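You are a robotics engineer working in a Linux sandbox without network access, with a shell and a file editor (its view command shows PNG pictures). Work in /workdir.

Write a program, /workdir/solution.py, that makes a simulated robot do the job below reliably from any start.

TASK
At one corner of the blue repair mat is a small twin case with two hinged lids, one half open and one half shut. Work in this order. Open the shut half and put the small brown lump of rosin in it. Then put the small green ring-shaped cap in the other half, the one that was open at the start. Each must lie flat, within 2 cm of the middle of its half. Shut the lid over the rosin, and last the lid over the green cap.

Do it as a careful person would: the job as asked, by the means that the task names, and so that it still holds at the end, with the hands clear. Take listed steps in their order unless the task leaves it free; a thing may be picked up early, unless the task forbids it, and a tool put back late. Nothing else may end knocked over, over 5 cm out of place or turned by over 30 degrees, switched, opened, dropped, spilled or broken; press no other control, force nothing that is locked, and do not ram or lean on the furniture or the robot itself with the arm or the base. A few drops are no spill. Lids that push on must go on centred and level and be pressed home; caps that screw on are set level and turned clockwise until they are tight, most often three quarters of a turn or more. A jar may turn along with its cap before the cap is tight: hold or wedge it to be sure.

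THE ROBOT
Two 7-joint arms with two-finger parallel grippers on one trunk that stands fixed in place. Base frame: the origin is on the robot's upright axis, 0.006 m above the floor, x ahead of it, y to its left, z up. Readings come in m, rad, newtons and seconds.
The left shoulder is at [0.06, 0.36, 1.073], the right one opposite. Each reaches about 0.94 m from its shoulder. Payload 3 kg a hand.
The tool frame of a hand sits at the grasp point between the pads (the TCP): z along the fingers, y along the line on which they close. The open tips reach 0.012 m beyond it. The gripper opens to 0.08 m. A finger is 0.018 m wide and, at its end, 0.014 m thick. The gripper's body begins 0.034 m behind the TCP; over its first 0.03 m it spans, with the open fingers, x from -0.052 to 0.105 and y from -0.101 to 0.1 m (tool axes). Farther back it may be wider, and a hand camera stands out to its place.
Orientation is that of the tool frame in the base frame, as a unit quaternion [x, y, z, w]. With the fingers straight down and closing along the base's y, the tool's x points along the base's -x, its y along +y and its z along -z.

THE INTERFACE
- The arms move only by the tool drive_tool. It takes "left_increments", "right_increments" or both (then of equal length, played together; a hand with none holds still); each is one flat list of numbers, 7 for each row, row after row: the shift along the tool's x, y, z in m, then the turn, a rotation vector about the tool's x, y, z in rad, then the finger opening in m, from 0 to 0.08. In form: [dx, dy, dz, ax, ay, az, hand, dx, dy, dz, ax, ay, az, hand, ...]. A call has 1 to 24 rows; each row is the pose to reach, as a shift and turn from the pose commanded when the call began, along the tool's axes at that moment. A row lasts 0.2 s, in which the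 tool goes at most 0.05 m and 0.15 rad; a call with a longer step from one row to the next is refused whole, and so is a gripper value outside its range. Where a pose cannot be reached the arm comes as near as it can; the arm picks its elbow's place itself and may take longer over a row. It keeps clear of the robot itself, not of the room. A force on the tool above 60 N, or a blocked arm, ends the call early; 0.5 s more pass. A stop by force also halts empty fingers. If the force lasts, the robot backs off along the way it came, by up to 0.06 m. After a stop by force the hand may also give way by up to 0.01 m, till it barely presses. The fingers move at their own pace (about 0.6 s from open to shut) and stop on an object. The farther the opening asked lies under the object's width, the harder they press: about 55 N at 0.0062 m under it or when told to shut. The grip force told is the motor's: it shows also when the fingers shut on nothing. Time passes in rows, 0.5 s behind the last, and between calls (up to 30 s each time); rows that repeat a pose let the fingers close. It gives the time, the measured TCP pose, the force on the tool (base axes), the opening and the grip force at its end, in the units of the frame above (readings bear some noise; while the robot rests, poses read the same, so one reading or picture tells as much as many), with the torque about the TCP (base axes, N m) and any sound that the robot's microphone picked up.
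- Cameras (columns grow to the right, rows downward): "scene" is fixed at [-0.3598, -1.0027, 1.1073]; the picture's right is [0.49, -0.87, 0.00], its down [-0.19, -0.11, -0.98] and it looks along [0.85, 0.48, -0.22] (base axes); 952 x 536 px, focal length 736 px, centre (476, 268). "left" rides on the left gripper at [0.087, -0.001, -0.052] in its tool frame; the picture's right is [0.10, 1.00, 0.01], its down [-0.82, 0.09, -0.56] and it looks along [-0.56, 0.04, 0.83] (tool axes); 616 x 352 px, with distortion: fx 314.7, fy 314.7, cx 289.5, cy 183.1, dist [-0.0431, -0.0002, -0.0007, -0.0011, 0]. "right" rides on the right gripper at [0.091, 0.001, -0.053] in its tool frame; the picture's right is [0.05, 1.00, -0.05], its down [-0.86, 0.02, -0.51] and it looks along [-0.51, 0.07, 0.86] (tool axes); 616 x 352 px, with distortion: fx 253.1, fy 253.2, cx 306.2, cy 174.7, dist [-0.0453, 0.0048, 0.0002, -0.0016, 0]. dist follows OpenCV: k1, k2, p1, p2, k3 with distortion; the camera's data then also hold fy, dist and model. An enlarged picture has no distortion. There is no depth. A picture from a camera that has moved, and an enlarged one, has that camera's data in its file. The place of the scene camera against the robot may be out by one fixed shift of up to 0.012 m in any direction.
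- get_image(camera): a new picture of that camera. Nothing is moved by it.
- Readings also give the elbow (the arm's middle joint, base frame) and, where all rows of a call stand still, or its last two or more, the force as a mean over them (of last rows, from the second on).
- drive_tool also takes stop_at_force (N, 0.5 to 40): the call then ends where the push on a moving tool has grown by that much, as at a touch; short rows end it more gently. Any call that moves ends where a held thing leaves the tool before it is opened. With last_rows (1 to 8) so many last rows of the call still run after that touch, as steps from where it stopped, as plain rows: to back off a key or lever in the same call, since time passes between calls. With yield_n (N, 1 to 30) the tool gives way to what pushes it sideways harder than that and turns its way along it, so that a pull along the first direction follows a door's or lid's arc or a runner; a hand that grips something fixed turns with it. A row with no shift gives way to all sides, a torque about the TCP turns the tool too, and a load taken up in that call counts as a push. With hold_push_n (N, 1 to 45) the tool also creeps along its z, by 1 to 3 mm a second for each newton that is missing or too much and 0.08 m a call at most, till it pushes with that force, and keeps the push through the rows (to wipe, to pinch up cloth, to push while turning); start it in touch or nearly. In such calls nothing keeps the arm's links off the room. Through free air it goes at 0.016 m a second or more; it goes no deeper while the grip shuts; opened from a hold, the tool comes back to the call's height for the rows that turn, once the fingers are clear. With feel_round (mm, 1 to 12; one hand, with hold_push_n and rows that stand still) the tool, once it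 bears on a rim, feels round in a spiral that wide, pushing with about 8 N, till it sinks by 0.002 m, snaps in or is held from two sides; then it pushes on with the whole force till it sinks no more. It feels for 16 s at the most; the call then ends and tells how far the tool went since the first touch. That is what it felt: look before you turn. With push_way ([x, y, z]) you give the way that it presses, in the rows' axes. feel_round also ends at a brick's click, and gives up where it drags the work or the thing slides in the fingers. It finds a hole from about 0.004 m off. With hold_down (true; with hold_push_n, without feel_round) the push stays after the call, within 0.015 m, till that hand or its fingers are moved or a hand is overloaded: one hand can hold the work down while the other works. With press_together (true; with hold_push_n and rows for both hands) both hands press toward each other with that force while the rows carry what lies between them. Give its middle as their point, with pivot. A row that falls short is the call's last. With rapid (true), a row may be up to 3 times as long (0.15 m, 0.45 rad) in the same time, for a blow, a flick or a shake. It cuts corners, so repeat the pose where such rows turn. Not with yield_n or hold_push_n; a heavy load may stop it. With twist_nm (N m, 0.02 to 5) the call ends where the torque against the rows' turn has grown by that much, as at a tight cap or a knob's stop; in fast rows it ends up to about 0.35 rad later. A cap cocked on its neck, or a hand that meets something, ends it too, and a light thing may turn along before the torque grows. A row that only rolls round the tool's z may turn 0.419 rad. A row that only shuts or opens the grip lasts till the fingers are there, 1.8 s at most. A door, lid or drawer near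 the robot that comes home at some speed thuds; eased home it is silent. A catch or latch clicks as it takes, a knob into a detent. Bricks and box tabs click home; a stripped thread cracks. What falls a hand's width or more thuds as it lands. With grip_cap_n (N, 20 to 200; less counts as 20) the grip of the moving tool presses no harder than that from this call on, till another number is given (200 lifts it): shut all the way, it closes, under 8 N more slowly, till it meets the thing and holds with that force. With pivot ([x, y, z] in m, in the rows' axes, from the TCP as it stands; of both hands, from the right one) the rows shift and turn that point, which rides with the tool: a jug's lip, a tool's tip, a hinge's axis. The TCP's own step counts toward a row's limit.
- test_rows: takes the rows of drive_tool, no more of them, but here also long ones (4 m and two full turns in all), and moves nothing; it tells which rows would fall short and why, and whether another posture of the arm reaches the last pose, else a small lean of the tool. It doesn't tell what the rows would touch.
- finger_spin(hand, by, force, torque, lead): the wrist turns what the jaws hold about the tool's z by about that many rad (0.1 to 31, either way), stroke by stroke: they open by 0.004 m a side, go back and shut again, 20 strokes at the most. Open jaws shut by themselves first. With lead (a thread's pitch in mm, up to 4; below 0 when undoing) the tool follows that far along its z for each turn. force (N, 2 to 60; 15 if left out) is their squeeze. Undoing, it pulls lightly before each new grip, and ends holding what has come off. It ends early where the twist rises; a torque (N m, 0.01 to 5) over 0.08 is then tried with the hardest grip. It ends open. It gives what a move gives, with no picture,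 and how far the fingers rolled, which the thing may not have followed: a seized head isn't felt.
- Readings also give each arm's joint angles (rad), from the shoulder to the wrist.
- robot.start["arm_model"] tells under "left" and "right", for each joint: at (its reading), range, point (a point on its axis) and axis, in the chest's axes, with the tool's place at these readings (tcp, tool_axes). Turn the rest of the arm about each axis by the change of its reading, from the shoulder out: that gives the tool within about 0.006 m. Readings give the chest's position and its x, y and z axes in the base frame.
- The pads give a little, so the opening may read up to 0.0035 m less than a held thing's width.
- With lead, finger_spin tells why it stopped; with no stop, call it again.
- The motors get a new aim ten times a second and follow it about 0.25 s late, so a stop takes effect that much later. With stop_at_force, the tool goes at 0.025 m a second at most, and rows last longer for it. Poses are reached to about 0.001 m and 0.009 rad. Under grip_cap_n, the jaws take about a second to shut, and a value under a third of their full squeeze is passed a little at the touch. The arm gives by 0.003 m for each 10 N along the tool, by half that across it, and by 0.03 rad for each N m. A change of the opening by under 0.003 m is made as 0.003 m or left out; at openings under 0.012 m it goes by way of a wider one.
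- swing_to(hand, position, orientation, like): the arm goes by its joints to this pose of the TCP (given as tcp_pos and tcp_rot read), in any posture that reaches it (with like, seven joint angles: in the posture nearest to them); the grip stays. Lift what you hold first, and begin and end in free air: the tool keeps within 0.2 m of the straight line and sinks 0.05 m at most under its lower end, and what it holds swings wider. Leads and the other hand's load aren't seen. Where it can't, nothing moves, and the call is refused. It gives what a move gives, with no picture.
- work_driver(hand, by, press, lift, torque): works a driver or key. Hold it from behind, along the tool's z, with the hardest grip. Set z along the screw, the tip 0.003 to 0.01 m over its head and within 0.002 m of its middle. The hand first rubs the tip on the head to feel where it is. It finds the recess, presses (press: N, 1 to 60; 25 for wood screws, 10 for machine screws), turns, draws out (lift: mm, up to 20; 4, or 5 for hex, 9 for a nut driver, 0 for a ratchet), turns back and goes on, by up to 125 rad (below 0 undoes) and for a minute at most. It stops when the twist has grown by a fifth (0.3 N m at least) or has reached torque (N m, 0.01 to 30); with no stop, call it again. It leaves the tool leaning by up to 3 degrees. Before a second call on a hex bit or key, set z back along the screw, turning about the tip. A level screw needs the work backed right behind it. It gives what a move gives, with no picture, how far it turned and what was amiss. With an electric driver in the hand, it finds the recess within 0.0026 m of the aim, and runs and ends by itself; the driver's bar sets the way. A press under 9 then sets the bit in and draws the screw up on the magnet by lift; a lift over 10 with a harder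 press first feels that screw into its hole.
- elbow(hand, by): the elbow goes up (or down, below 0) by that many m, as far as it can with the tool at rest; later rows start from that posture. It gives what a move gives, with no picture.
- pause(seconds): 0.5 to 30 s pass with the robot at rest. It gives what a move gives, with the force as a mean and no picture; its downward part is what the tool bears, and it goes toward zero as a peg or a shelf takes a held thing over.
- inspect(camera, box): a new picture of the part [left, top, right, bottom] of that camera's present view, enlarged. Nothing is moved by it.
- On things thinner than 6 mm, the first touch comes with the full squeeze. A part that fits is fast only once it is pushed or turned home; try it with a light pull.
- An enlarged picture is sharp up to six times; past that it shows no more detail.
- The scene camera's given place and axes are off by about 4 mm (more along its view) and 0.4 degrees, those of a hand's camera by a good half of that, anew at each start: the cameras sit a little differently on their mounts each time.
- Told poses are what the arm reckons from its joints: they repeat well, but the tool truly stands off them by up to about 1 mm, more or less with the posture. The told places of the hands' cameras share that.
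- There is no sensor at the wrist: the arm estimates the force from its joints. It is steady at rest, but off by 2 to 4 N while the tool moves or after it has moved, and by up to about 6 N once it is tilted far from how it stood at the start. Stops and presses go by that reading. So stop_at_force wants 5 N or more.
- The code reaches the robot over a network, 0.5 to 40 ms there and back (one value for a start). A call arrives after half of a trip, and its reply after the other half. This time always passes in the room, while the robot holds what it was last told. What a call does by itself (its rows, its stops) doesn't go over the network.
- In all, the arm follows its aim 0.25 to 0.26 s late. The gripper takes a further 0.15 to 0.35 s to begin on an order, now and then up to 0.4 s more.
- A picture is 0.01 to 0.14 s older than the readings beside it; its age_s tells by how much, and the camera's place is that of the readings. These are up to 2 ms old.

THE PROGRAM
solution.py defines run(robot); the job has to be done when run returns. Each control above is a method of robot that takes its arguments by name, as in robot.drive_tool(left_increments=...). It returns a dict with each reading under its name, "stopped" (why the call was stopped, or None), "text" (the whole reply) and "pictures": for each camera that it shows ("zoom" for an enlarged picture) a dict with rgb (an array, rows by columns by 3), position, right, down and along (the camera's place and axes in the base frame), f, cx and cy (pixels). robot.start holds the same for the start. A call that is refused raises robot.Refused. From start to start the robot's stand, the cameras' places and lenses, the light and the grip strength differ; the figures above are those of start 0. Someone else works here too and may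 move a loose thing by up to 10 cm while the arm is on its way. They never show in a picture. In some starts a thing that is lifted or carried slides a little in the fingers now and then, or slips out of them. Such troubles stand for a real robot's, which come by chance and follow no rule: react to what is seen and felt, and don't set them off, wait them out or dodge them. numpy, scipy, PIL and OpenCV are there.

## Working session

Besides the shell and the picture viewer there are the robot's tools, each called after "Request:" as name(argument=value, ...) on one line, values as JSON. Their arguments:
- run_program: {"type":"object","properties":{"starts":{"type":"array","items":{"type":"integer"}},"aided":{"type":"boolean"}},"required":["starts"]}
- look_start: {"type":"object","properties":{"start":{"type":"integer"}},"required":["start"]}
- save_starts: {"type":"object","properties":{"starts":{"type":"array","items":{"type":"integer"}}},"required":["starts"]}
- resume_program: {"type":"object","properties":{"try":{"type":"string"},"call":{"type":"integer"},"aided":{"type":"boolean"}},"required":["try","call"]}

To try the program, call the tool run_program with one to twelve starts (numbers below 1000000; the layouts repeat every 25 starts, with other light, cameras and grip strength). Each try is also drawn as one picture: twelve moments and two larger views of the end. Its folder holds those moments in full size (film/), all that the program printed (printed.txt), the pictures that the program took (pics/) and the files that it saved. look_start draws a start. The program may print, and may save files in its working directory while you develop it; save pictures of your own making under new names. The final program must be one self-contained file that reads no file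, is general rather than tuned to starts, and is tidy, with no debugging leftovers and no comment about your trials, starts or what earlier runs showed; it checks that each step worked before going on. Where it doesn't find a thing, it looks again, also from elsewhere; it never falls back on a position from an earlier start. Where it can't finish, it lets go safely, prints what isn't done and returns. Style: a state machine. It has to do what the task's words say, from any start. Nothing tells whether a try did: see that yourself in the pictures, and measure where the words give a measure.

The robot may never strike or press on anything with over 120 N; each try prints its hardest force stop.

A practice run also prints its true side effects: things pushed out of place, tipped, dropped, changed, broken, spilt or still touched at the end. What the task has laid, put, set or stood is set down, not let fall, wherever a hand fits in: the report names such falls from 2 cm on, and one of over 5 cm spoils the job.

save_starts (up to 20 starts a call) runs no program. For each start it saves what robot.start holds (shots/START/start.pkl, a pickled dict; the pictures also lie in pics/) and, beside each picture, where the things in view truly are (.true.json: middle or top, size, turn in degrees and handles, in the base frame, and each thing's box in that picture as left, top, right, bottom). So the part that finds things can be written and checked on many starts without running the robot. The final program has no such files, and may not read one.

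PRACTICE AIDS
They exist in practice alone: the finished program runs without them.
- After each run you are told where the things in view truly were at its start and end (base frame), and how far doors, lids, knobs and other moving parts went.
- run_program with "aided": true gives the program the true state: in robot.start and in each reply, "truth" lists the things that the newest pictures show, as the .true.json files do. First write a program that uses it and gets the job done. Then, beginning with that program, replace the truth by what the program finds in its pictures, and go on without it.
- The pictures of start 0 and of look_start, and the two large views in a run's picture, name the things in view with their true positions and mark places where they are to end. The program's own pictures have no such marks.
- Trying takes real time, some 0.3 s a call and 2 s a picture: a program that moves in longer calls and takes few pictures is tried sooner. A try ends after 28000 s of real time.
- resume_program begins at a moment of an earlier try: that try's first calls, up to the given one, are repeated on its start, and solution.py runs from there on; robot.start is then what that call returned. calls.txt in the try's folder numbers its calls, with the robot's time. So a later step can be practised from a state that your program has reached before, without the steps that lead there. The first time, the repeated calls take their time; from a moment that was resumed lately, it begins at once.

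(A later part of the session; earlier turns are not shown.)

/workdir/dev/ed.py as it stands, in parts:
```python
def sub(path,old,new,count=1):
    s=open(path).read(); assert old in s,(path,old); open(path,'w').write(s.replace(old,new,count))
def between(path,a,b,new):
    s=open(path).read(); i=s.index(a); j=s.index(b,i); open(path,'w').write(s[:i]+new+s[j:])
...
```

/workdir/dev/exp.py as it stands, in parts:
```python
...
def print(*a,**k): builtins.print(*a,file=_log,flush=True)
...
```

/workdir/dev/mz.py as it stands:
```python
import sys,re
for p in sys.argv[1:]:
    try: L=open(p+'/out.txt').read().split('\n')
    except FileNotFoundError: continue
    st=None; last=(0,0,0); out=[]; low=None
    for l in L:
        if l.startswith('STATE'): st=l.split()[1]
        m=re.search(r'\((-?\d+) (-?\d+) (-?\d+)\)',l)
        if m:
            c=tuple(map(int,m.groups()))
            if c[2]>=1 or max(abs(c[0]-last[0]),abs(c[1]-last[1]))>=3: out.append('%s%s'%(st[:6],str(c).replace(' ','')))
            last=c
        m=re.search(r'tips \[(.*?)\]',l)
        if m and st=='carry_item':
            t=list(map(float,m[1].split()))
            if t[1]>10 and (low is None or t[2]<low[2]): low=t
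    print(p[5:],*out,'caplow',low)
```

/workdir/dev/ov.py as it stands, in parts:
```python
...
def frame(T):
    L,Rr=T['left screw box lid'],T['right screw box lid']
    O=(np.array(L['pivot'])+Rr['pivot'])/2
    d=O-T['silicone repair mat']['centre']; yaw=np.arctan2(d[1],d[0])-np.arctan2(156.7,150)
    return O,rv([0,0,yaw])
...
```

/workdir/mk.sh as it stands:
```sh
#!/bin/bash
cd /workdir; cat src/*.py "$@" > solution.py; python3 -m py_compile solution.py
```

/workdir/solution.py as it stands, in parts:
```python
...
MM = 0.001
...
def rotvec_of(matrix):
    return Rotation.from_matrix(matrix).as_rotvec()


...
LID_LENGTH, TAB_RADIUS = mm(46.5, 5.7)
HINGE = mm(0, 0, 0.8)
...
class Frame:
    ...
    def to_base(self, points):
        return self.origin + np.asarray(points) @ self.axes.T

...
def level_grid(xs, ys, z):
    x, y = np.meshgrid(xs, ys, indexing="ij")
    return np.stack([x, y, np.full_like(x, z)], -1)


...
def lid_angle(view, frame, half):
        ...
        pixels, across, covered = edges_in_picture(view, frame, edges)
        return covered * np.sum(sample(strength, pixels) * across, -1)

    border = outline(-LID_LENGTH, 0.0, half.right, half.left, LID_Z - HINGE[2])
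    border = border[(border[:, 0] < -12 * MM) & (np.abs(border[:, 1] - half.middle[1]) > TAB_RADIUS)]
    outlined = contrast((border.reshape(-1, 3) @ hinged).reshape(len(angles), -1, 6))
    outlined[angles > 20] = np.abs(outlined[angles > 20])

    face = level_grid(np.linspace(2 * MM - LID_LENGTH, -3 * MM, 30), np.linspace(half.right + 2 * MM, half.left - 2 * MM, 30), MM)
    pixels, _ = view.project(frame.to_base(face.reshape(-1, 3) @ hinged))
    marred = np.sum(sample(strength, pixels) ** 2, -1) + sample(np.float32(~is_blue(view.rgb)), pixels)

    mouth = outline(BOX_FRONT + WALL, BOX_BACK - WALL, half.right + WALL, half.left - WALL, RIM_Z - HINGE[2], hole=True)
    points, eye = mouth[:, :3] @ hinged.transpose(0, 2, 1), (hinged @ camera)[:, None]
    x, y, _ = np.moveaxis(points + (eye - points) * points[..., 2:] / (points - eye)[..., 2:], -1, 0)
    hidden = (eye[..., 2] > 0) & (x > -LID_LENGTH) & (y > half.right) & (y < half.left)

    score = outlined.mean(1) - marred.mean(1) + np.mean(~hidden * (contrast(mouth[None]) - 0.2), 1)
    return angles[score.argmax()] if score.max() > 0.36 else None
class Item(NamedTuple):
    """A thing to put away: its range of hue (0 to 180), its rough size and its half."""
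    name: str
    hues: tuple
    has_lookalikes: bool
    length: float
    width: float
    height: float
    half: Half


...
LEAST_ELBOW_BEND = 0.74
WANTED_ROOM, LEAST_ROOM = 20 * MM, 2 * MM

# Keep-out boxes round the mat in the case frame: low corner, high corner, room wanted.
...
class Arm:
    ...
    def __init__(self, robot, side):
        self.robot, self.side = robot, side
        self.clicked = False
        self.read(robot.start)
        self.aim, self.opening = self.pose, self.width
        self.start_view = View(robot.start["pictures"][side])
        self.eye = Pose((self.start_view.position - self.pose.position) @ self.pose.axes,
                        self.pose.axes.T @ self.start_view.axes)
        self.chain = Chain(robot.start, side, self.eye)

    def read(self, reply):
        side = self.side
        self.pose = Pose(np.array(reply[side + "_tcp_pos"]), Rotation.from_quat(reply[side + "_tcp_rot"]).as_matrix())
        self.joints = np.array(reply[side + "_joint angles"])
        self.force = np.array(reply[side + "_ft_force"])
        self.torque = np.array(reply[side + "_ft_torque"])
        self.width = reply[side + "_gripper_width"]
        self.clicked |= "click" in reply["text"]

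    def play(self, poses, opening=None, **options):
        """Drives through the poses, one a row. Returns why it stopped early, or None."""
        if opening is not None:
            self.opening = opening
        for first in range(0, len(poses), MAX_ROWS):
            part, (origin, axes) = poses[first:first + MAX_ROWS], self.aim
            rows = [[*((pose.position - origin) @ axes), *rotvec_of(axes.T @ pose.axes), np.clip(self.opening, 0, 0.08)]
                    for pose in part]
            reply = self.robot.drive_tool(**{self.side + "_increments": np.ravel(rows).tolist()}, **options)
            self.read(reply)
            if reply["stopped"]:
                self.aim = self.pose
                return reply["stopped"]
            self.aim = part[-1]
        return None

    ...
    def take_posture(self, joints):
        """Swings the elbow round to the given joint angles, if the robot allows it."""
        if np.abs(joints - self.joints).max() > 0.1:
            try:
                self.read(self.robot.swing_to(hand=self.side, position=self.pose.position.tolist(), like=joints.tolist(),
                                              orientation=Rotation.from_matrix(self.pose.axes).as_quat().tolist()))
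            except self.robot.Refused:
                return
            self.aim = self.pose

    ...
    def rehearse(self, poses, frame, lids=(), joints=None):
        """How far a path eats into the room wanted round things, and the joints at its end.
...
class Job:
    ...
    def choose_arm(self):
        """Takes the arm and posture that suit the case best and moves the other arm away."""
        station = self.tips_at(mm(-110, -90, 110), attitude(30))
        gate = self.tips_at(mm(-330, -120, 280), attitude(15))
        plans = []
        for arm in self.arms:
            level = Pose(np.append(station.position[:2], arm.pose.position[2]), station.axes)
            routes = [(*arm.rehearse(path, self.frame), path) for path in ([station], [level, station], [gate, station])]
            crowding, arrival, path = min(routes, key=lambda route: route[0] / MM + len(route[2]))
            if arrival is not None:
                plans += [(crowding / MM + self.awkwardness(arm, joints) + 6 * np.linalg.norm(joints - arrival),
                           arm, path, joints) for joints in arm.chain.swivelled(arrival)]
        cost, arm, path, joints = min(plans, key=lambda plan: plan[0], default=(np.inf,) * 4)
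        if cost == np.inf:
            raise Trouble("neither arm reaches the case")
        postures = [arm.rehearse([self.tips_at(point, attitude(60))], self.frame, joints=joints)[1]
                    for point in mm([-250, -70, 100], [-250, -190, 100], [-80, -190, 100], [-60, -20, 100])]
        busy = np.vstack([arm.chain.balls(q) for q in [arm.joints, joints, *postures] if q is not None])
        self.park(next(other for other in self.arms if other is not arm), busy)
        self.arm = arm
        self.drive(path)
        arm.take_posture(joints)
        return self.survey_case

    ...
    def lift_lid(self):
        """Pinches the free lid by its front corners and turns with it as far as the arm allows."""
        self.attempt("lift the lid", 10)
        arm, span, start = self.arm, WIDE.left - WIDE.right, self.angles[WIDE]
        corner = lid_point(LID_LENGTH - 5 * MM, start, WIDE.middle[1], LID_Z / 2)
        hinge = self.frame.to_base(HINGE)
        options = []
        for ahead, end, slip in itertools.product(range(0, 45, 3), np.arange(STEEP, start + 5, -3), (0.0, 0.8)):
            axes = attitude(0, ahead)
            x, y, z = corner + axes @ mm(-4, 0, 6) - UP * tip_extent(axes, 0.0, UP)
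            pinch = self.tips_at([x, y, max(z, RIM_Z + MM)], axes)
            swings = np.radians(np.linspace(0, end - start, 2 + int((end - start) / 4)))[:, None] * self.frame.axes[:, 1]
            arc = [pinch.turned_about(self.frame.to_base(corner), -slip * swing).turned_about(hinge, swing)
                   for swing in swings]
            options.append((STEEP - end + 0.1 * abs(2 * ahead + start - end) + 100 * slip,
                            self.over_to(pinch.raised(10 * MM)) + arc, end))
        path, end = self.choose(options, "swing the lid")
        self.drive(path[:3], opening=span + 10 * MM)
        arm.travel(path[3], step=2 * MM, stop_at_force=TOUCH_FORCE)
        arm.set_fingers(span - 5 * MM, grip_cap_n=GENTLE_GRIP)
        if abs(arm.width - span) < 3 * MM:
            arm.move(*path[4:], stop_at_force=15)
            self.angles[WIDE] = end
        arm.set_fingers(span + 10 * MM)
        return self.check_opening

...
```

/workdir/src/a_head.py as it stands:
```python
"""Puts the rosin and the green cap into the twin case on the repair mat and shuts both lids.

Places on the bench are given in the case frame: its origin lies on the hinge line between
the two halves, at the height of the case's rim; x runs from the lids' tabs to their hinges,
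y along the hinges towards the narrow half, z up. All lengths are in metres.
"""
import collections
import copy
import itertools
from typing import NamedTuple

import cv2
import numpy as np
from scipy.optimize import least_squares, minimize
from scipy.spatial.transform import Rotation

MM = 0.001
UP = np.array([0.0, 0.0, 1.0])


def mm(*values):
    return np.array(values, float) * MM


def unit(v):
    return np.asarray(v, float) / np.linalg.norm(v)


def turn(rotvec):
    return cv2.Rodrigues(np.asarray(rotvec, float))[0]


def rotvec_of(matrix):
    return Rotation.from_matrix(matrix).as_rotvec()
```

```bash
cd /workdir && sed -n 420,620p src/e_job.py; cat dev/hook.py; cat dev/sm.py
```

```text
        self.sighting = self.look_near(self.sighting.centre, 0.04)
        if self.sighting is None:
            return self.search_item
        return self.next_item if lies_in_place(self.item, self.sighting) else self.pick_item

    def grasp_options(self):
        """Yields costs and grasps. The fingers stay above a wall that they could clamp or jam in."""
        item, seen = self.item, self.sighting
        walls = case_edges(self.angles)[:, :3]
        clutter = np.vstack([walls, seen.clutter])
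        ways = [(yaw, item.width, 0.0) for yaw in range(-30, 151, 15)]
        if item.length > item.width:
            ways = [((seen.heading + quarter + 40) % 180 - 40, width, cost)
                    for quarter, width, cost in ((0, item.width, 0.0), (90, item.length, 6.0))]
        for (yaw, width, cost), spare, offset in itertools.product(ways, mm(14, 7), mm(0, -5, 5)):
            opening, middle = width + spare, seen.centre + offset * attitude(yaw)[:, 0]
            x, y, _ = np.abs((clutter - middle) @ attitude(yaw)).T
            under = (x < FINGER_HALF_WIDTH + 2 * MM) & (y < opening / 2 + FINGER_THICKNESS + 2 * MM)
            lowest = np.max(walls[under[:len(walls)], 2] + 0.5 * MM, initial=TABLE_Z - 3 * MM)
            cost += 0.02 * abs(yaw - 90) + 4 * np.sqrt(under.sum())
            cost += sum(100 * np.cos(np.radians(yaw - missed)) ** 8 for missed in self.missed_yaws)
            cost += (0.6 * abs(offset) - 0.3 * spare + 4 * max(0.0, lowest - FLOOR_Z)) / MM
            for lean in LEANS:
                axes = attitude(yaw, *lean)
                pose = self.tips_at([*middle[:2], FLOOR_Z], axes, opening)
                yield cost + 3 * tip_extent(axes, opening, UP) / MM, Grasp(pose, yaw, opening, offset, lowest)

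    def pick_item(self):
        self.attempt("pick up the " + self.item.name, 8)
        arm, hover = self.arm, 16 * MM
        options = [(cost, self.over_to(grasp.pose.raised(hover))) for cost, grasp in self.grasp_options()]
        self.drive(self.choose(options, "the " + self.item.name)[0], opening=0.05, rest=1)
        close = self.look_near(self.sighting.centre, 0.03, np.inf)
        if close is None or np.linalg.norm(close.centre - self.sighting.centre) > 6 * MM:
            return self.search_item
        options = [(cost, [grasp.pose.raised(height) for height in (hover, 9 * MM, 0.0)], grasp)
                   for cost, grasp in self.grasp_options()]
        path, grasp = self.choose(options, "the " + self.item.name)
        self.drive(path[:1], opening=grasp.opening, rest=2)
        arm.travel(path[1])
        self.touch_down(grasp.lowest)
        arm.set_fingers(0.0, grip_cap_n=GENTLE_GRIP)
        if not 0.7 * self.item.width < arm.width < 1.25 * self.item.length:
            arm.set_fingers(grasp.opening)
            self.missed_yaws.append(grasp.yaw)
            return self.search_item
        self.grasp, self.missed_yaws = grasp, []
        return self.carry_item

    def holding(self):
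        return self.grasp is not None and self.arm.width > 0.5 * self.item.height

    def carry_item(self):
        """Turns the item over the free mat, carries it low across the trays and sets it down.

        Where the fingers have no room to open between the walls, they stop just above the rim.
        """
        arm, half, width, start = self.arm, self.item.half, self.arm.width, self.tips()
        fits = half.inside[1] > width + 2 * FINGER_THICKNESS + 6 * MM
        yaws, ground = ((0,), FLOOR_Z) if fits else (range(75, 136, 15), RIM_Z + 0.7 * MM)
        lifted = arm.pose.raised(max(CARRY_Z - start[2], 5 * MM))
        turning = FREE_SPOT if start[0] < FREE_SPOT[0] else start[:2]
        options = []
        for yaw, lean, short in itertools.product(yaws, LEANS, (0, 1)):
            axes = attitude(yaw, *lean)
            x, y, _ = half.middle + self.grasp.offset * axes[:, 0] - mm(2, 0, 0) - short * mm(3, 2 if fits else 4, 0)
            points = [(*turning, CARRY_Z), (x, y, CARRY_Z), (x, y, ground)]
            cost = tip_extent(axes, width, UP) / MM + 0.1 * np.hypot(*lean) + 1.5 * short
            options.append((cost, [lifted, *(self.tips_at(point, axes, width) for point in points)]))
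        path, = self.choose(options, "the " + half.name)
        stopped = arm.travel(path[0], step=0.01) or arm.move(*path[1:-1], rest=1)
        if not stopped and self.holding():
            arm.travel(path[-2].raised(-2.5 * MM))
            self.touch_down(ground - 6 * MM if fits else ground)
            arm.set_fingers(arm.width + 6 * MM)
            arm.travel(arm.pose.raised(15 * MM), step=5 * MM)
        elif self.holding():
            self.attempt("carry the " + self.item.name, 3)
            return self.carry_item
        self.grasp = None
        return self.check_item

    def check_item(self):
        self.look_at_case()
        if min(self.angles.values()) < STEEP + 20:
            return self.check_opening
        self.sighting = self.look_near(self.item.half.middle, 0.035)
        if self.sighting is None:
            return self.search_item
        return self.next_item if lies_in_place(self.item, self.sighting) else self.measure_item

    def next_item(self):
        self.tick_off(f"put the {self.item.name} in")
        if self.item is ROSIN:
            self.item = CAP
            return self.search_item
        self.item, self.arm.clicked = ROSIN, False
        rosin = self.look_near(WIDE.middle, 0.035)
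        return self.swing_lid_down if rosin and lies_in_place(ROSIN, rosin) else self.search_item

    # -- states: shutting

    def swing_lid_down(self):
        """Sweeps the lid down from behind, with shut fingers or the open hand's far finger."""
        half = self.half
        self.attempt("swing down the lid of the " + half.name, 5)
        behind = max(lid_point(radius, self.angles[half], 0.0, LID_Z)[0] for radius in mm(30, 52)) + 4 * MM
        options = []
        for opening, yaw, lean, short in itertools.product((0.0, 0.08), (90, 105), LEANS, mm(0, 12)):
            axes, y = attitude(yaw, *lean), half.middle[1] - short
            contact = axes @ [0.0, -opening / 2 if opening else FINGER_THICKNESS, TIP]
            start = behind + FINGER_HALF_WIDTH * abs(axes[0, 0]) + 16 * MM * np.tan(np.radians(lean[0]))
            sweep = [self.at_height(Pose(self.frame.to_base([x, y, z] - contact), self.frame.axes @ axes), 6 * MM)
                     for x, z in [(start, 33 * MM), *mm([-20, 33], [-40, 15])]]
            x, _, z = self.frame.from_base(sweep[-1].position) + contact
            end = np.degrees(np.arctan2(z - LID_Z, -x))
            if end < min(self.angles[half] - 8, 43):
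                cost = 0.4 * np.hypot(*lean) + 0.2 * short / MM + 0.05 * yaw + 40 * opening + 0.3 * end
                options.append((cost, self.over_to(sweep[0]) + sweep[1:], opening, end))
        path, opening, end = self.choose(options, "the back of the lid")
        self.drive(path[:2], opening=opening)
        self.arm.travel(*path[2:], step=5 * MM, stop_at_force=12)
        self.angles[half] = end
        return self.check_shutting

    def press_lid_home(self):
        """Presses on the lid's front, harder step by step, till its catch clicks."""
        half, arm = self.half, self.arm
        self.attempt("shut the " + half.name, 4)
        options = []
        for yaw, lean, short in itertools.product((90, 105), LEANS, mm(0, 10)):
            axes = attitude(yaw, *lean)
            front = [MM - LID_LENGTH + tip_extent(axes, 0.0, [1, 0, 0]), half.middle[1] - short, 32 * MM]
            above = self.tips_at(front, axes)
            options.append((0.4 * np.hypot(*lean) + 0.2 * short / MM + 0.05 * yaw,
                            [*self.over_to(above), above.raised(-23 * MM), above.raised(-30 * MM)]))
        path, = self.choose(options, "the front of the lid")
        self.drive(path[:2], opening=0.0)
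        arm.travel(path[2])
        arm.move(path[3], step=4 * MM, stop_at_force=12)
        self.lower(14 * MM)
        for _ in range(20):
            if arm.clicked or np.linalg.norm(arm.force) > PRESS_LIMIT or self.tips()[2] > 8 * MM:
                break
            ease = np.append(arm.force[:2] * 0.1 * MM, -2.5 * MM)
            if arm.move(Pose(arm.aim.position + ease, arm.aim.axes), step=1.5 * MM):
                break
        arm.move(path[2], step=0.01)
        self.angles[half] = AJAR
        return self.check_shutting

    def check_shutting(self):
        self.look_at_case()
        angle, clicked, self.arm.clicked = self.angles[self.half], self.arm.clicked, False
        if angle > LOW:
            return self.swing_lid_down
        if angle > (3.0 if clicked else 1.2):
            return self.press_lid_home
        self.angles[self.half] = 0.0
        self.tick_off("shut the " + self.half.name)
        if self.half is WIDE:
            self.half = NARROW
            return self.swing_lid_down if self.angles[NARROW] > LOW else self.press_lid_home
        return self.withdraw

    # -- states: ending

    def withdraw(self):
        self.go_to_view(mm(-175, -190, 235), 60)

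    def give_up(self):
        """Sets down what is held, where the hand is, and moves clear."""
        if self.arm is None:
            return
        try:
            if self.holding():
                self.arm.aim = self.arm.pose
                self.lower(self.tips()[2] - TABLE_Z + 4 * MM)
            self.arm.set_fingers(self.arm.width + 8 * MM)
            self.withdraw()
        except (Trouble, self.robot.Refused) as trouble:
            print("The hand stays where it is:", trouble)


def run(robot):
    Job(robot).run()


# ======== development wrapper (never part of the final program)
import pickle, time, traceback, inspect as _insp
np.set_printoptions(precision=1, suppress=True, linewidth=200)
_f = open('out.txt', 'w'); _S = {'T': {}, 'rec': [], 'job': None, 't': 0}
def _log(*a): print(*a, file=_f, flush=True)
def _true():
    T = _S['T']
    try:
        O = (np.array(T['left screw box lid']['pivot']) + T['right screw box lid']['pivot']) / 2
        d = O - T['silicone repair mat']['centre']
        return Frame(*O, np.arctan2(d[1], d[0]) - np.arctan2(156.7, 150))
    except KeyError: return None
def _take(r):
    for t in r.get('truth') or []: _S['T'][t['name']] = t
class _Robot:
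    def __init__(s, r): s._r = r; s.start = r.start; s.Refused = r.Refused; _take(r.start)
    def __getattr__(s, n):
        def call(**k):
            r = getattr(s._r, n)(**k); _take(r); _S['t'] = r.get('t', _S['t']); _S['r'] = r
            return r
        return call
def _wrap(owner, name, after=None, before=None):
    g = owner[name] if isinstance(owner, dict) else getattr(owner, name)
    def w(*a, **k):
        if before: before(*a, **k)
        r = g(*a, **k)
        if after: after(r, *a, **k)
        return r
    w.__name__ = name
    if isinstance(owner, dict): owner[name] = w
    else: setattr(owner, name, w)
def _shift(j):
    t = _true()
    if t is None: return ''
    t0 = _S.setdefault('t0', t)
    return '(%d %d %d)' % tuple(np.rint(t0.from_base(t.origin) * 1000))
def _play(r, arm, poses, opening=None, **k):
    j = _S['job']
    if j.arm is not arm: return _log('  idle', arm.side, arm.pose.position * 1000, r)
    A = j.frame.axes.T @ arm.pose.axes
    _S['rec'].append(('play', tuple(arm.aim), tuple(arm.pose), arm.joints, arm.force, arm.torque, arm.chain.place(arm.joints)[1:], j.frame.__dict__))
    heard = [l for l in _S['r']['text'].split('\n') if l.startswith('heard')]
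    _log('  t%.1f n%d tips' % (_S['t'], len(poses)), j.tips() * 1000, 'att', np.degrees([np.arctan2(-A[1, 0], -A[0, 0]), np.arcsin(A[0, 2]), np.arcsin(A[1, 2])]), 'w%.1f g%.0f' % (arm.width * 1000, _S['r'][arm.side + '_grip_force']), 'F', arm.force @ j.frame.axes, 'M', arm.torque @ j.frame.axes, 'q4 %.2f' % arm.joints[3], 'lid', _S['T'].get('right screw box lid', {}).get('now'), _shift(j), (r or '')[11:75].replace(' hand)', ')').replace('the force on the tool changed by as much', 'touch'), *heard)
_wrap(Arm, 'play', _play)
_wrap(Arm, 'take_posture', lambda r, a, q: _log('  posture got', a.joints.round(2).tolist()), lambda a, q: _log('  posture', a.joints.round(2).tolist(), q.round(2).tolist()))
def _ferr(f):
    t = _true()
    return '' if t is None else (t.from_base(f.origin) * 1000, round(float(np.degrees(np.angle(np.exp(1j * (f.yaw - t.yaw))))), 1))
_wrap(globals(), 'find_mat', lambda r, v: _log('  mat', r and _ferr(r)))
_wrap(globals(), 'fit_case', lambda r, m, h=None: (_log('  fit', _ferr(r[0]), 'mount', r[1] * 1000, 'res', np.array([np.median(abs(x.errors(*r))) for x in m])), _S['rec'].append(('fit', r[0].__dict__, r[1], h))))
_wrap(Job, 'match_case', lambda r, j, d, m: (_log('  match %.2f' % r.share, _ferr(r.frame)), _S['rec'].append(('match', r.view.__dict__, r.frame.__dict__, m, [a for a in j.angles.values()], dict(_S['T'])))))
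def _lid(r, v, f, h):
    t = _S['T'].get(('right' if h is WIDE else 'left') + ' screw box lid', {}).get('now')
    _log('  lid', h.name, r, 'true', t); _S['rec'].append(('lid', v.__dict__, f.__dict__, h.name, t, r))
_wrap(globals(), 'lid_angle', _lid)
def _item(r, v, f, it, lo, hi, *a, **k):
    t = _S['T'].get('rosin lump' if it is ROSIN else 'green tube cap')
    _log('  item', it.name, [(x.centre[:2] * 1000, round(float(x.heading)), round(float(x.misfit), 2)) for x in r[:3]], 'true', t and (f.from_base(t['centre']) * 1000, round(t['yaw'] - float(np.degrees(f.yaw))), t['tilt']))
    _S['rec'].append(('item', v.__dict__, f.__dict__, it.name, lo, hi, t, r and tuple(r[0][:3])))
_wrap(globals(), 'find_item', _item)
for _n, _g in list(vars(Job).items()):
    if callable(_g) and len(_insp.signature(_g).parameters) == 1 and _n not in ('tips', 'holding', 'left_tip_height', 'grasp_options', 'run', 'look_at_case'):
        _wrap(Job, _n, before=lambda j, n=_n: _log('STATE', n, 't', _S['t']))
def run(robot):
    j = _S['job'] = Job(_Robot(robot))
    try: j.run()
    except Exception: _log(traceback.format_exc()); print('CRASH')
    _log('END', j.to_do, dict(j.visits))
    pickle.dump(_S['rec'], open('rec.pkl', 'wb'))
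import sys,re,pickle,numpy as np
np.set_printoptions(precision=0,suppress=True)
for p in sys.argv[1:]:
    L=open(p+'/out.txt').read().split('\n'); out=[]; st=None; M=[]; F=[]
    for l in L:
        if l.startswith('STATE'):
            st=l.split()[1]
            if st=='pry_catch': M.append(0)
            if st=='press_lid_home': F.append([0,''])
            if st not in('find_bench','choose_arm','check_opening','check_item','next_item','check_shutting','measure_item'): out.append(st.split('_')[0][:6])
        m=re.search(r'g(\d+) F \[(.*?)\] M \[(.*?)\]',l)
        if m and st=='pry_catch' and int(m[1])>20: M[-1]=max(M[-1],-float(m[3].split()[0])); g=m[1]
        if m and st=='press_lid_home':
            F[-1][0]=max(F[-1][0],round(float(m[2].split()[2])))
            if 'click' in l: F[-1][1]='c'
        m=re.match(r'  lid (\w+) half (\S+) true (\S+)',l)
        if m and m[3]!='None' and (m[2]=='None' or abs(float(m[2])-float(m[3]))>6 or float(m[3])<15): out.append('<%s %s/%s>'%(m[1][0],m[2],m[3]))
        if 'heard' in l and 'click' not in l: out.append(l[l.index('heard'):])
        if 'Traceback' in l: out.append('CRASH')
    R=[r for r in pickle.load(open(p+'/rec.pkl','rb')) if r[0]=='match' and 'right screw box lid' in r[5]]
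    sh=(np.array(R[-1][5]['right screw box lid']['pivot'])-R[0][5]['right screw box lid']['pivot'])@R[0][2]['axes']*1000 if R else ''
    print(p[5:],' '.join(out),'| M',M,'g',M and g,'press',*['%d%s'%tuple(f) for f in F],'mat',sh[:2])
```

```bash
cd /workdir && python3 dev/sm.py runs/034* ; python3 dev/mz.py runs/034*; ls runs | tail -12; awk 'length>120 {print FILENAME": "FNR": "length}' src/*.py; python3 -m pyflakes --version; which pylint flake8 ruff vulture
```

```text
034_start34 caplow [-27.3, 27.4, -0.2]
034_start35 caplow [-26.5, 25.9, -0.1]
034_start36 caplow [-26.5, 26.7, 1.0]
034_start37 caplow [-26.9, 26.4, 0.7]
034_start38 caplow [-27.3, 26.7, 0.8]
034_start39 caplow [-26.7, 26.9, 0.2]
034_start5 pinch_(0,3,0) caplow [-26.7, 25.9, 1.0]
034_start50 caplow [-26.8, 26.3, -0.3]
032_start30
032_start52
033_start30
033_start52
034_start34
034_start35
034_start36
034_start37
034_start38
034_start39
034_start5
034_start50
src/c_fit.py: 154: 130
src/d_arm.py: 207: 121
src/e_job.py: 215: 121
src/e_job.py: 368: 121Traceback (most recent call last):
  File "/workdir/dev/sm.py", line 22, in <module>
    print(p[5:],' '.join(out),'| M',M,'g',M and g,'press',*['%d%s'%tuple(f) for f in F],'mat',sh[:2])
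                                                ^
NameError: name 'g' is not defined
python3.13: No module named pyflakes
which: no pylint in (/usr/local/sbin:/usr/local/bin:/usr/sbin:/usr/bin:/sbin:/bin)
which: no flake8 in (/usr/local/sbin:/usr/local/bin:/usr/sbin:/usr/bin:/sbin:/bin)
which: no ruff in (/usr/local/sbin:/usr/local/bin:/usr/sbin:/usr/bin:/sbin:/bin)
which: no vulture in (/usr/local/sbin:/usr/local/bin:/usr/sbin:/usr/bin:/sbin:/bin)
```

```bash
cd /workdir && cat dev/ed.py && cat > /tmp/t1.py <<'EOF'
exec(open('dev/ed.py').read())
sub(C, '''    face = level_grid(np.linspace(2 * MM - LID_LENGTH, -3 * MM, 30), np.linspace(half.right + 2 * MM, half.left - 2 * MM, 30), MM)
''', '''    face = level_grid(np.linspace(2 * MM - LID_LENGTH, -3 * MM, 30),
                      np.linspace(half.right + 2 * MM, half.left - 2 * MM, 30), MM)
''')
sub(C, '''"""A thing to put away: its range of hue (0 to 180), its rough size and its half."""''',
       '''"""A thing to put away: its hues (0 to 180), whether other things share them, its rough size, its half."""''')
sub(D, '''        if opening is not None:
            self.opening = opening
''', '''        if opening is not None:
            self.opening = float(np.clip(opening, 0, 0.08))
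''')
sub(D, '''            rows = [[*((pose.position - origin) @ axes), *rotvec_of(axes.T @ pose.axes), np.clip(self.opening, 0, 0.08)]
                    for pose in part]
''', '''            rows = [[*((pose.position - origin) @ axes), *rotvec_of(axes.T @ pose.axes), self.opening] for pose in part]
''')
sub(D, '''        self.aim, self.opening = self.pose, self.width
''', '''        self.aim, self.opening = self.pose, float(np.clip(self.width, 0, 0.08))
''')
sub(D, '''        self.torque = np.array(reply[side + "_ft_torque"])
''', '')
sub(J, '''            routes = [(*arm.rehearse(path, self.frame), path) for path in ([station], [level, station], [gate, station])]
''', '''            paths = [station], [level, station], [gate, station]
            routes = [(*arm.rehearse(path, self.frame), path) for path in paths]
''')
sub(J, '''            swings = np.radians(np.linspace(0, end - start, 2 + int((end - start) / 4)))[:, None] * self.frame.axes[:, 1]
''', '''            swings = np.outer(np.radians(np.linspace(0, end - start, 2 + int((end - start) / 4))), hinge_axis)
''')
sub(J, '''        hinge = self.frame.to_base(HINGE)
''', '''        hinge, hinge_axis = self.frame.to_base(HINGE), self.frame.axes[:, 1]
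''')
EOF
python3 /tmp/t1.py; sed -i "s/arm\.torque/np.array(_S['r'][arm.side + '_ft_torque'])/g" dev/hook.py; sed -i "s/st=='pry_catch'/st=='pinch_catch'/g" dev/sm.py; ./mk.sh; cat > dev/unused.py <<'EOF'
import ast, collections, re
src = open('solution.py').read(); tree = ast.parse(src)
loads = collections.Counter(); stores = collections.Counter()
for n in ast.walk(tree):
    if isinstance(n, ast.Name): (loads if isinstance(n.ctx, ast.Load) else stores)[n.id] += 1
    if isinstance(n, ast.Attribute): (loads if isinstance(n.ctx, ast.Load) else stores)[n.attr] += 1
    if isinstance(n, (ast.FunctionDef, ast.ClassDef)): stores[n.name] += 1
    if isinstance(n, ast.alias): stores[(n.asname or n.name)] += 1
print('never read:', [k for k in stores if not loads[k]])
for f in ast.walk(tree):
    if isinstance(f, ast.FunctionDef):
        L = {n.id for n in ast.walk(f) if isinstance(n, ast.Name) and isinstance(n.ctx, ast.Load)}
        S = {n.id for n in ast.walk(f) if isinstance(n, ast.Name) and not isinstance(n.ctx, ast.Load)} | {a.arg for a in f.args.args}
        u = S - L - {'_', 'self'}
        if u: print(f.name, u)
print([i + 1 for i, l in enumerate(src.split('\n')) if len(l) > 120])
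EOF
python3 dev/unused.py; grep -n "#" solution.py; python3 dev/sm.py runs/034*
```

```text
def sub(path,old,new,count=1):
    s=open(path).read(); assert old in s,(path,old); open(path,'w').write(s.replace(old,new,count))
def between(path,a,b,new):
    s=open(path).read(); i=s.index(a); j=s.index(b,i); open(path,'w').write(s[:i]+new+s[j:])
A,B,C,D,J=['/workdir/src/'+n for n in ('a_head.py','b_vision.py','c_fit.py','d_arm.py','e_job.py')]
H='/workdir/dev/hook.py'
never read: ['__init__', 'WANTED_ROOM', '_']
[661]
37:# ---------------------------------------------------------------- the shapes of the work
88:# ---------------------------------------------------------------- seeing
458:# ---------------------------------------------------------------- planning
467:# Keep-out boxes round the mat in the case frame: low corner, high corner, room wanted.
469:    mm(-310, 113, -800, 600, 135, 1500, 20),     # glass pane
470:    mm(-274, 78, -800, -222, 135, 1500, 20),     # near post
471:    mm(138, 66, -10, 190, 135, 1500, 20),        # far post
472:    mm(-222, 78, -10, -129, 120, 160, 15),       # bottle
473:    mm(-215, 70, -10, -136, 120, 160, 15),       # its belly
474:    mm(-205, 70, -10, -145, 120, 185, 20),       # its cap
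475:    mm(-90, -800, -10, 300, -305, 125, 20),      # laptop and flux bottle
476:    mm(110, -800, -10, 330, -340, 340, 20),      # laptop screen
610:# ---------------------------------------------------------------- moving
705:# ---------------------------------------------------------------- the job
715:# The hand as a lever: its opening, and the two fingertip edges that bear, in the tool frame.
722:# Where the hand's camera stands, and the hand's yaw in degrees, for each kind of look.
794:    # -- poses and paths
853:    # -- looking
891:    # -- states: getting ready
965:    # -- states: opening
1107:    # -- states: putting an item away
1224:    # -- states: shutting
1289:    # -- states: ending
034_start34 survey pry pinch <w 7.5/7.9> lift push search pick carry search pick carry swing press <w 0.0/-0.0> swing <w 0.0/-0.0> press <w 0.0/-0.0> <n 0.0/-0.0> withdr | M [1.4] g 29 press 18c 20c mat [0. 0.]
034_start35 survey pry pinch <w 5.0/5.8> lift lift push search pick search pick carry search pick carry swing press <w 0.0/-0.0> swing <w 0.0/-0.0> <n 7.0/6.6> press <w 0.0/-0.0> <n 1.0/-0.0> withdr | M [0.8] g 27 press 11c 4c mat [-1.  1.]
034_start36 survey pry pinch <w 10.0/11.0> lift push search pick carry search pick carry swing <w 8.0/8.5> press <w 0.5/-0.0> swing <w 0.0/-0.0> <n 14.0/14.1> press <w 0.0/-0.0> <n 0.5/-0.0> withdr | M [1.6] g 64 press 20c 18c mat [-1. -1.]
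034_start37 survey pry pinch <w 5.0/6.0> lift lift push search pick carry search pick carry swing press <w 0.5/0.0> swing <w 0.0/0.0> <n 11.5/11.5> press <w 0.0/0.0> <n 0.0/-0.0> withdr | M [0.7] g 38 press 1c 3c mat [-1. -1.]
034_start38 survey pry pinch <w 11.5/12.2> lift lift push search pick carry search pick carry swing <w 14.0/14.1> press <w 0.0/0.0> swing <w 0.0/0.0> press <w 0.0/0.0> <n 0.5/-0.0> withdr | M [1.1] g 48 press 2c 2c mat [-1. -1.]
034_start39 survey pry pinch <w 4.5/4.7> lift push search pick carry search pick carry swing press <w 0.0/-0.0> swing <w 0.0/-0.0> press <w 0.0/-0.0> <n 1.0/-0.0> withdr | M [0.5] g 22 press 1c 9c mat [-1. -1.]
034_start5 survey pry pinch <w 0.5/-0.0> pry lever <w 6.0/6.4> lift lift push search pick carry search pick carry swing press <w 0.5/0.0> swing <w 0.0/0.0> press <w 0.0/0.0> <n 0.5/-0.0> withdr | M [0.5] g 27 press 16c 9c mat [-1.  4.]
034_start50 survey pry pinch <w 10.5/11.0> lift push search pick carry search pick carry swing press <w 0.0/-0.0> swing <w 0.5/-0.0> press <w 0.5/-0.0> <n 1.0/-0.0> withdr | M [1.1] g 63 press 1c 2c mat [-1.  0.]
```

```bash
cd /workdir && sed -n 661p solution.py && cat > /tmp/t2.py <<'EOF'
exec(open('dev/ed.py').read())
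sub(D, 'WANTED_ROOM, LEAST_ROOM = 20 * MM, 2 * MM\n', 'LEAST_ROOM = 2 * MM\n')
between(D, '''        if np.abs(joints - self.joints).max() > 0.1:''', '''            except self.robot.Refused:''',
'''        if np.abs(joints - self.joints).max() > 0.1:
            position, orientation = self.pose.position, Rotation.from_matrix(self.pose.axes).as_quat()
            try:
                self.read(self.robot.swing_to(hand=self.side, position=position.tolist(),
                                              orientation=orientation.tolist(), like=joints.tolist()))
''')
EOF
python3 /tmp/t2.py; ./mk.sh; python3 dev/unused.py; grep -n -B3 "^# ----" solution.py | head -40; OMP_NUM_THREADS=1 timeout 500 python3 dev/fake.py "range(3)" "[0]" q | tail -5
```

```text
                self.read(self.robot.swing_to(hand=self.side, position=self.pose.position.tolist(), like=joints.tolist(),
never read: ['__init__', '_']
[]
34-    return Rotation.from_matrix(matrix).as_rotvec()
35-
36-
37:# ---------------------------------------------------------------- the shapes of the work
--
85-        return Frame(*self.to_base([x, y, z]), self.yaw + yaw)
86-
87-
88:# ---------------------------------------------------------------- seeing
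--
455-            distinct.append(seen)
456-    return distinct
457-
458:# ---------------------------------------------------------------- planning
--
607-    return np.min(distance - balls[:, 3:] - others[:, 3])
608-
609-
610:# ---------------------------------------------------------------- moving
--
703-        return worst, joints
704-
705-
706:# ---------------------------------------------------------------- the job
3 done
```

```bash
cd /workdir && sed -i '1i\\' src/d_arm.py && ./mk.sh && sed -n 454,461p solution.py && tail -4 solution.py && md5sum solution.py
```

```text
        if seen.misfit < 1.5 and all(np.linalg.norm(seen.centre - other.centre) > 8 * MM for other in distinct):
            distinct.append(seen)
    return distinct


# ---------------------------------------------------------------- planning

TIP = 12 * MM


def run(robot):
    Job(robot).run()
ebc2415a9573558fba2897560103b229  solution.py
```

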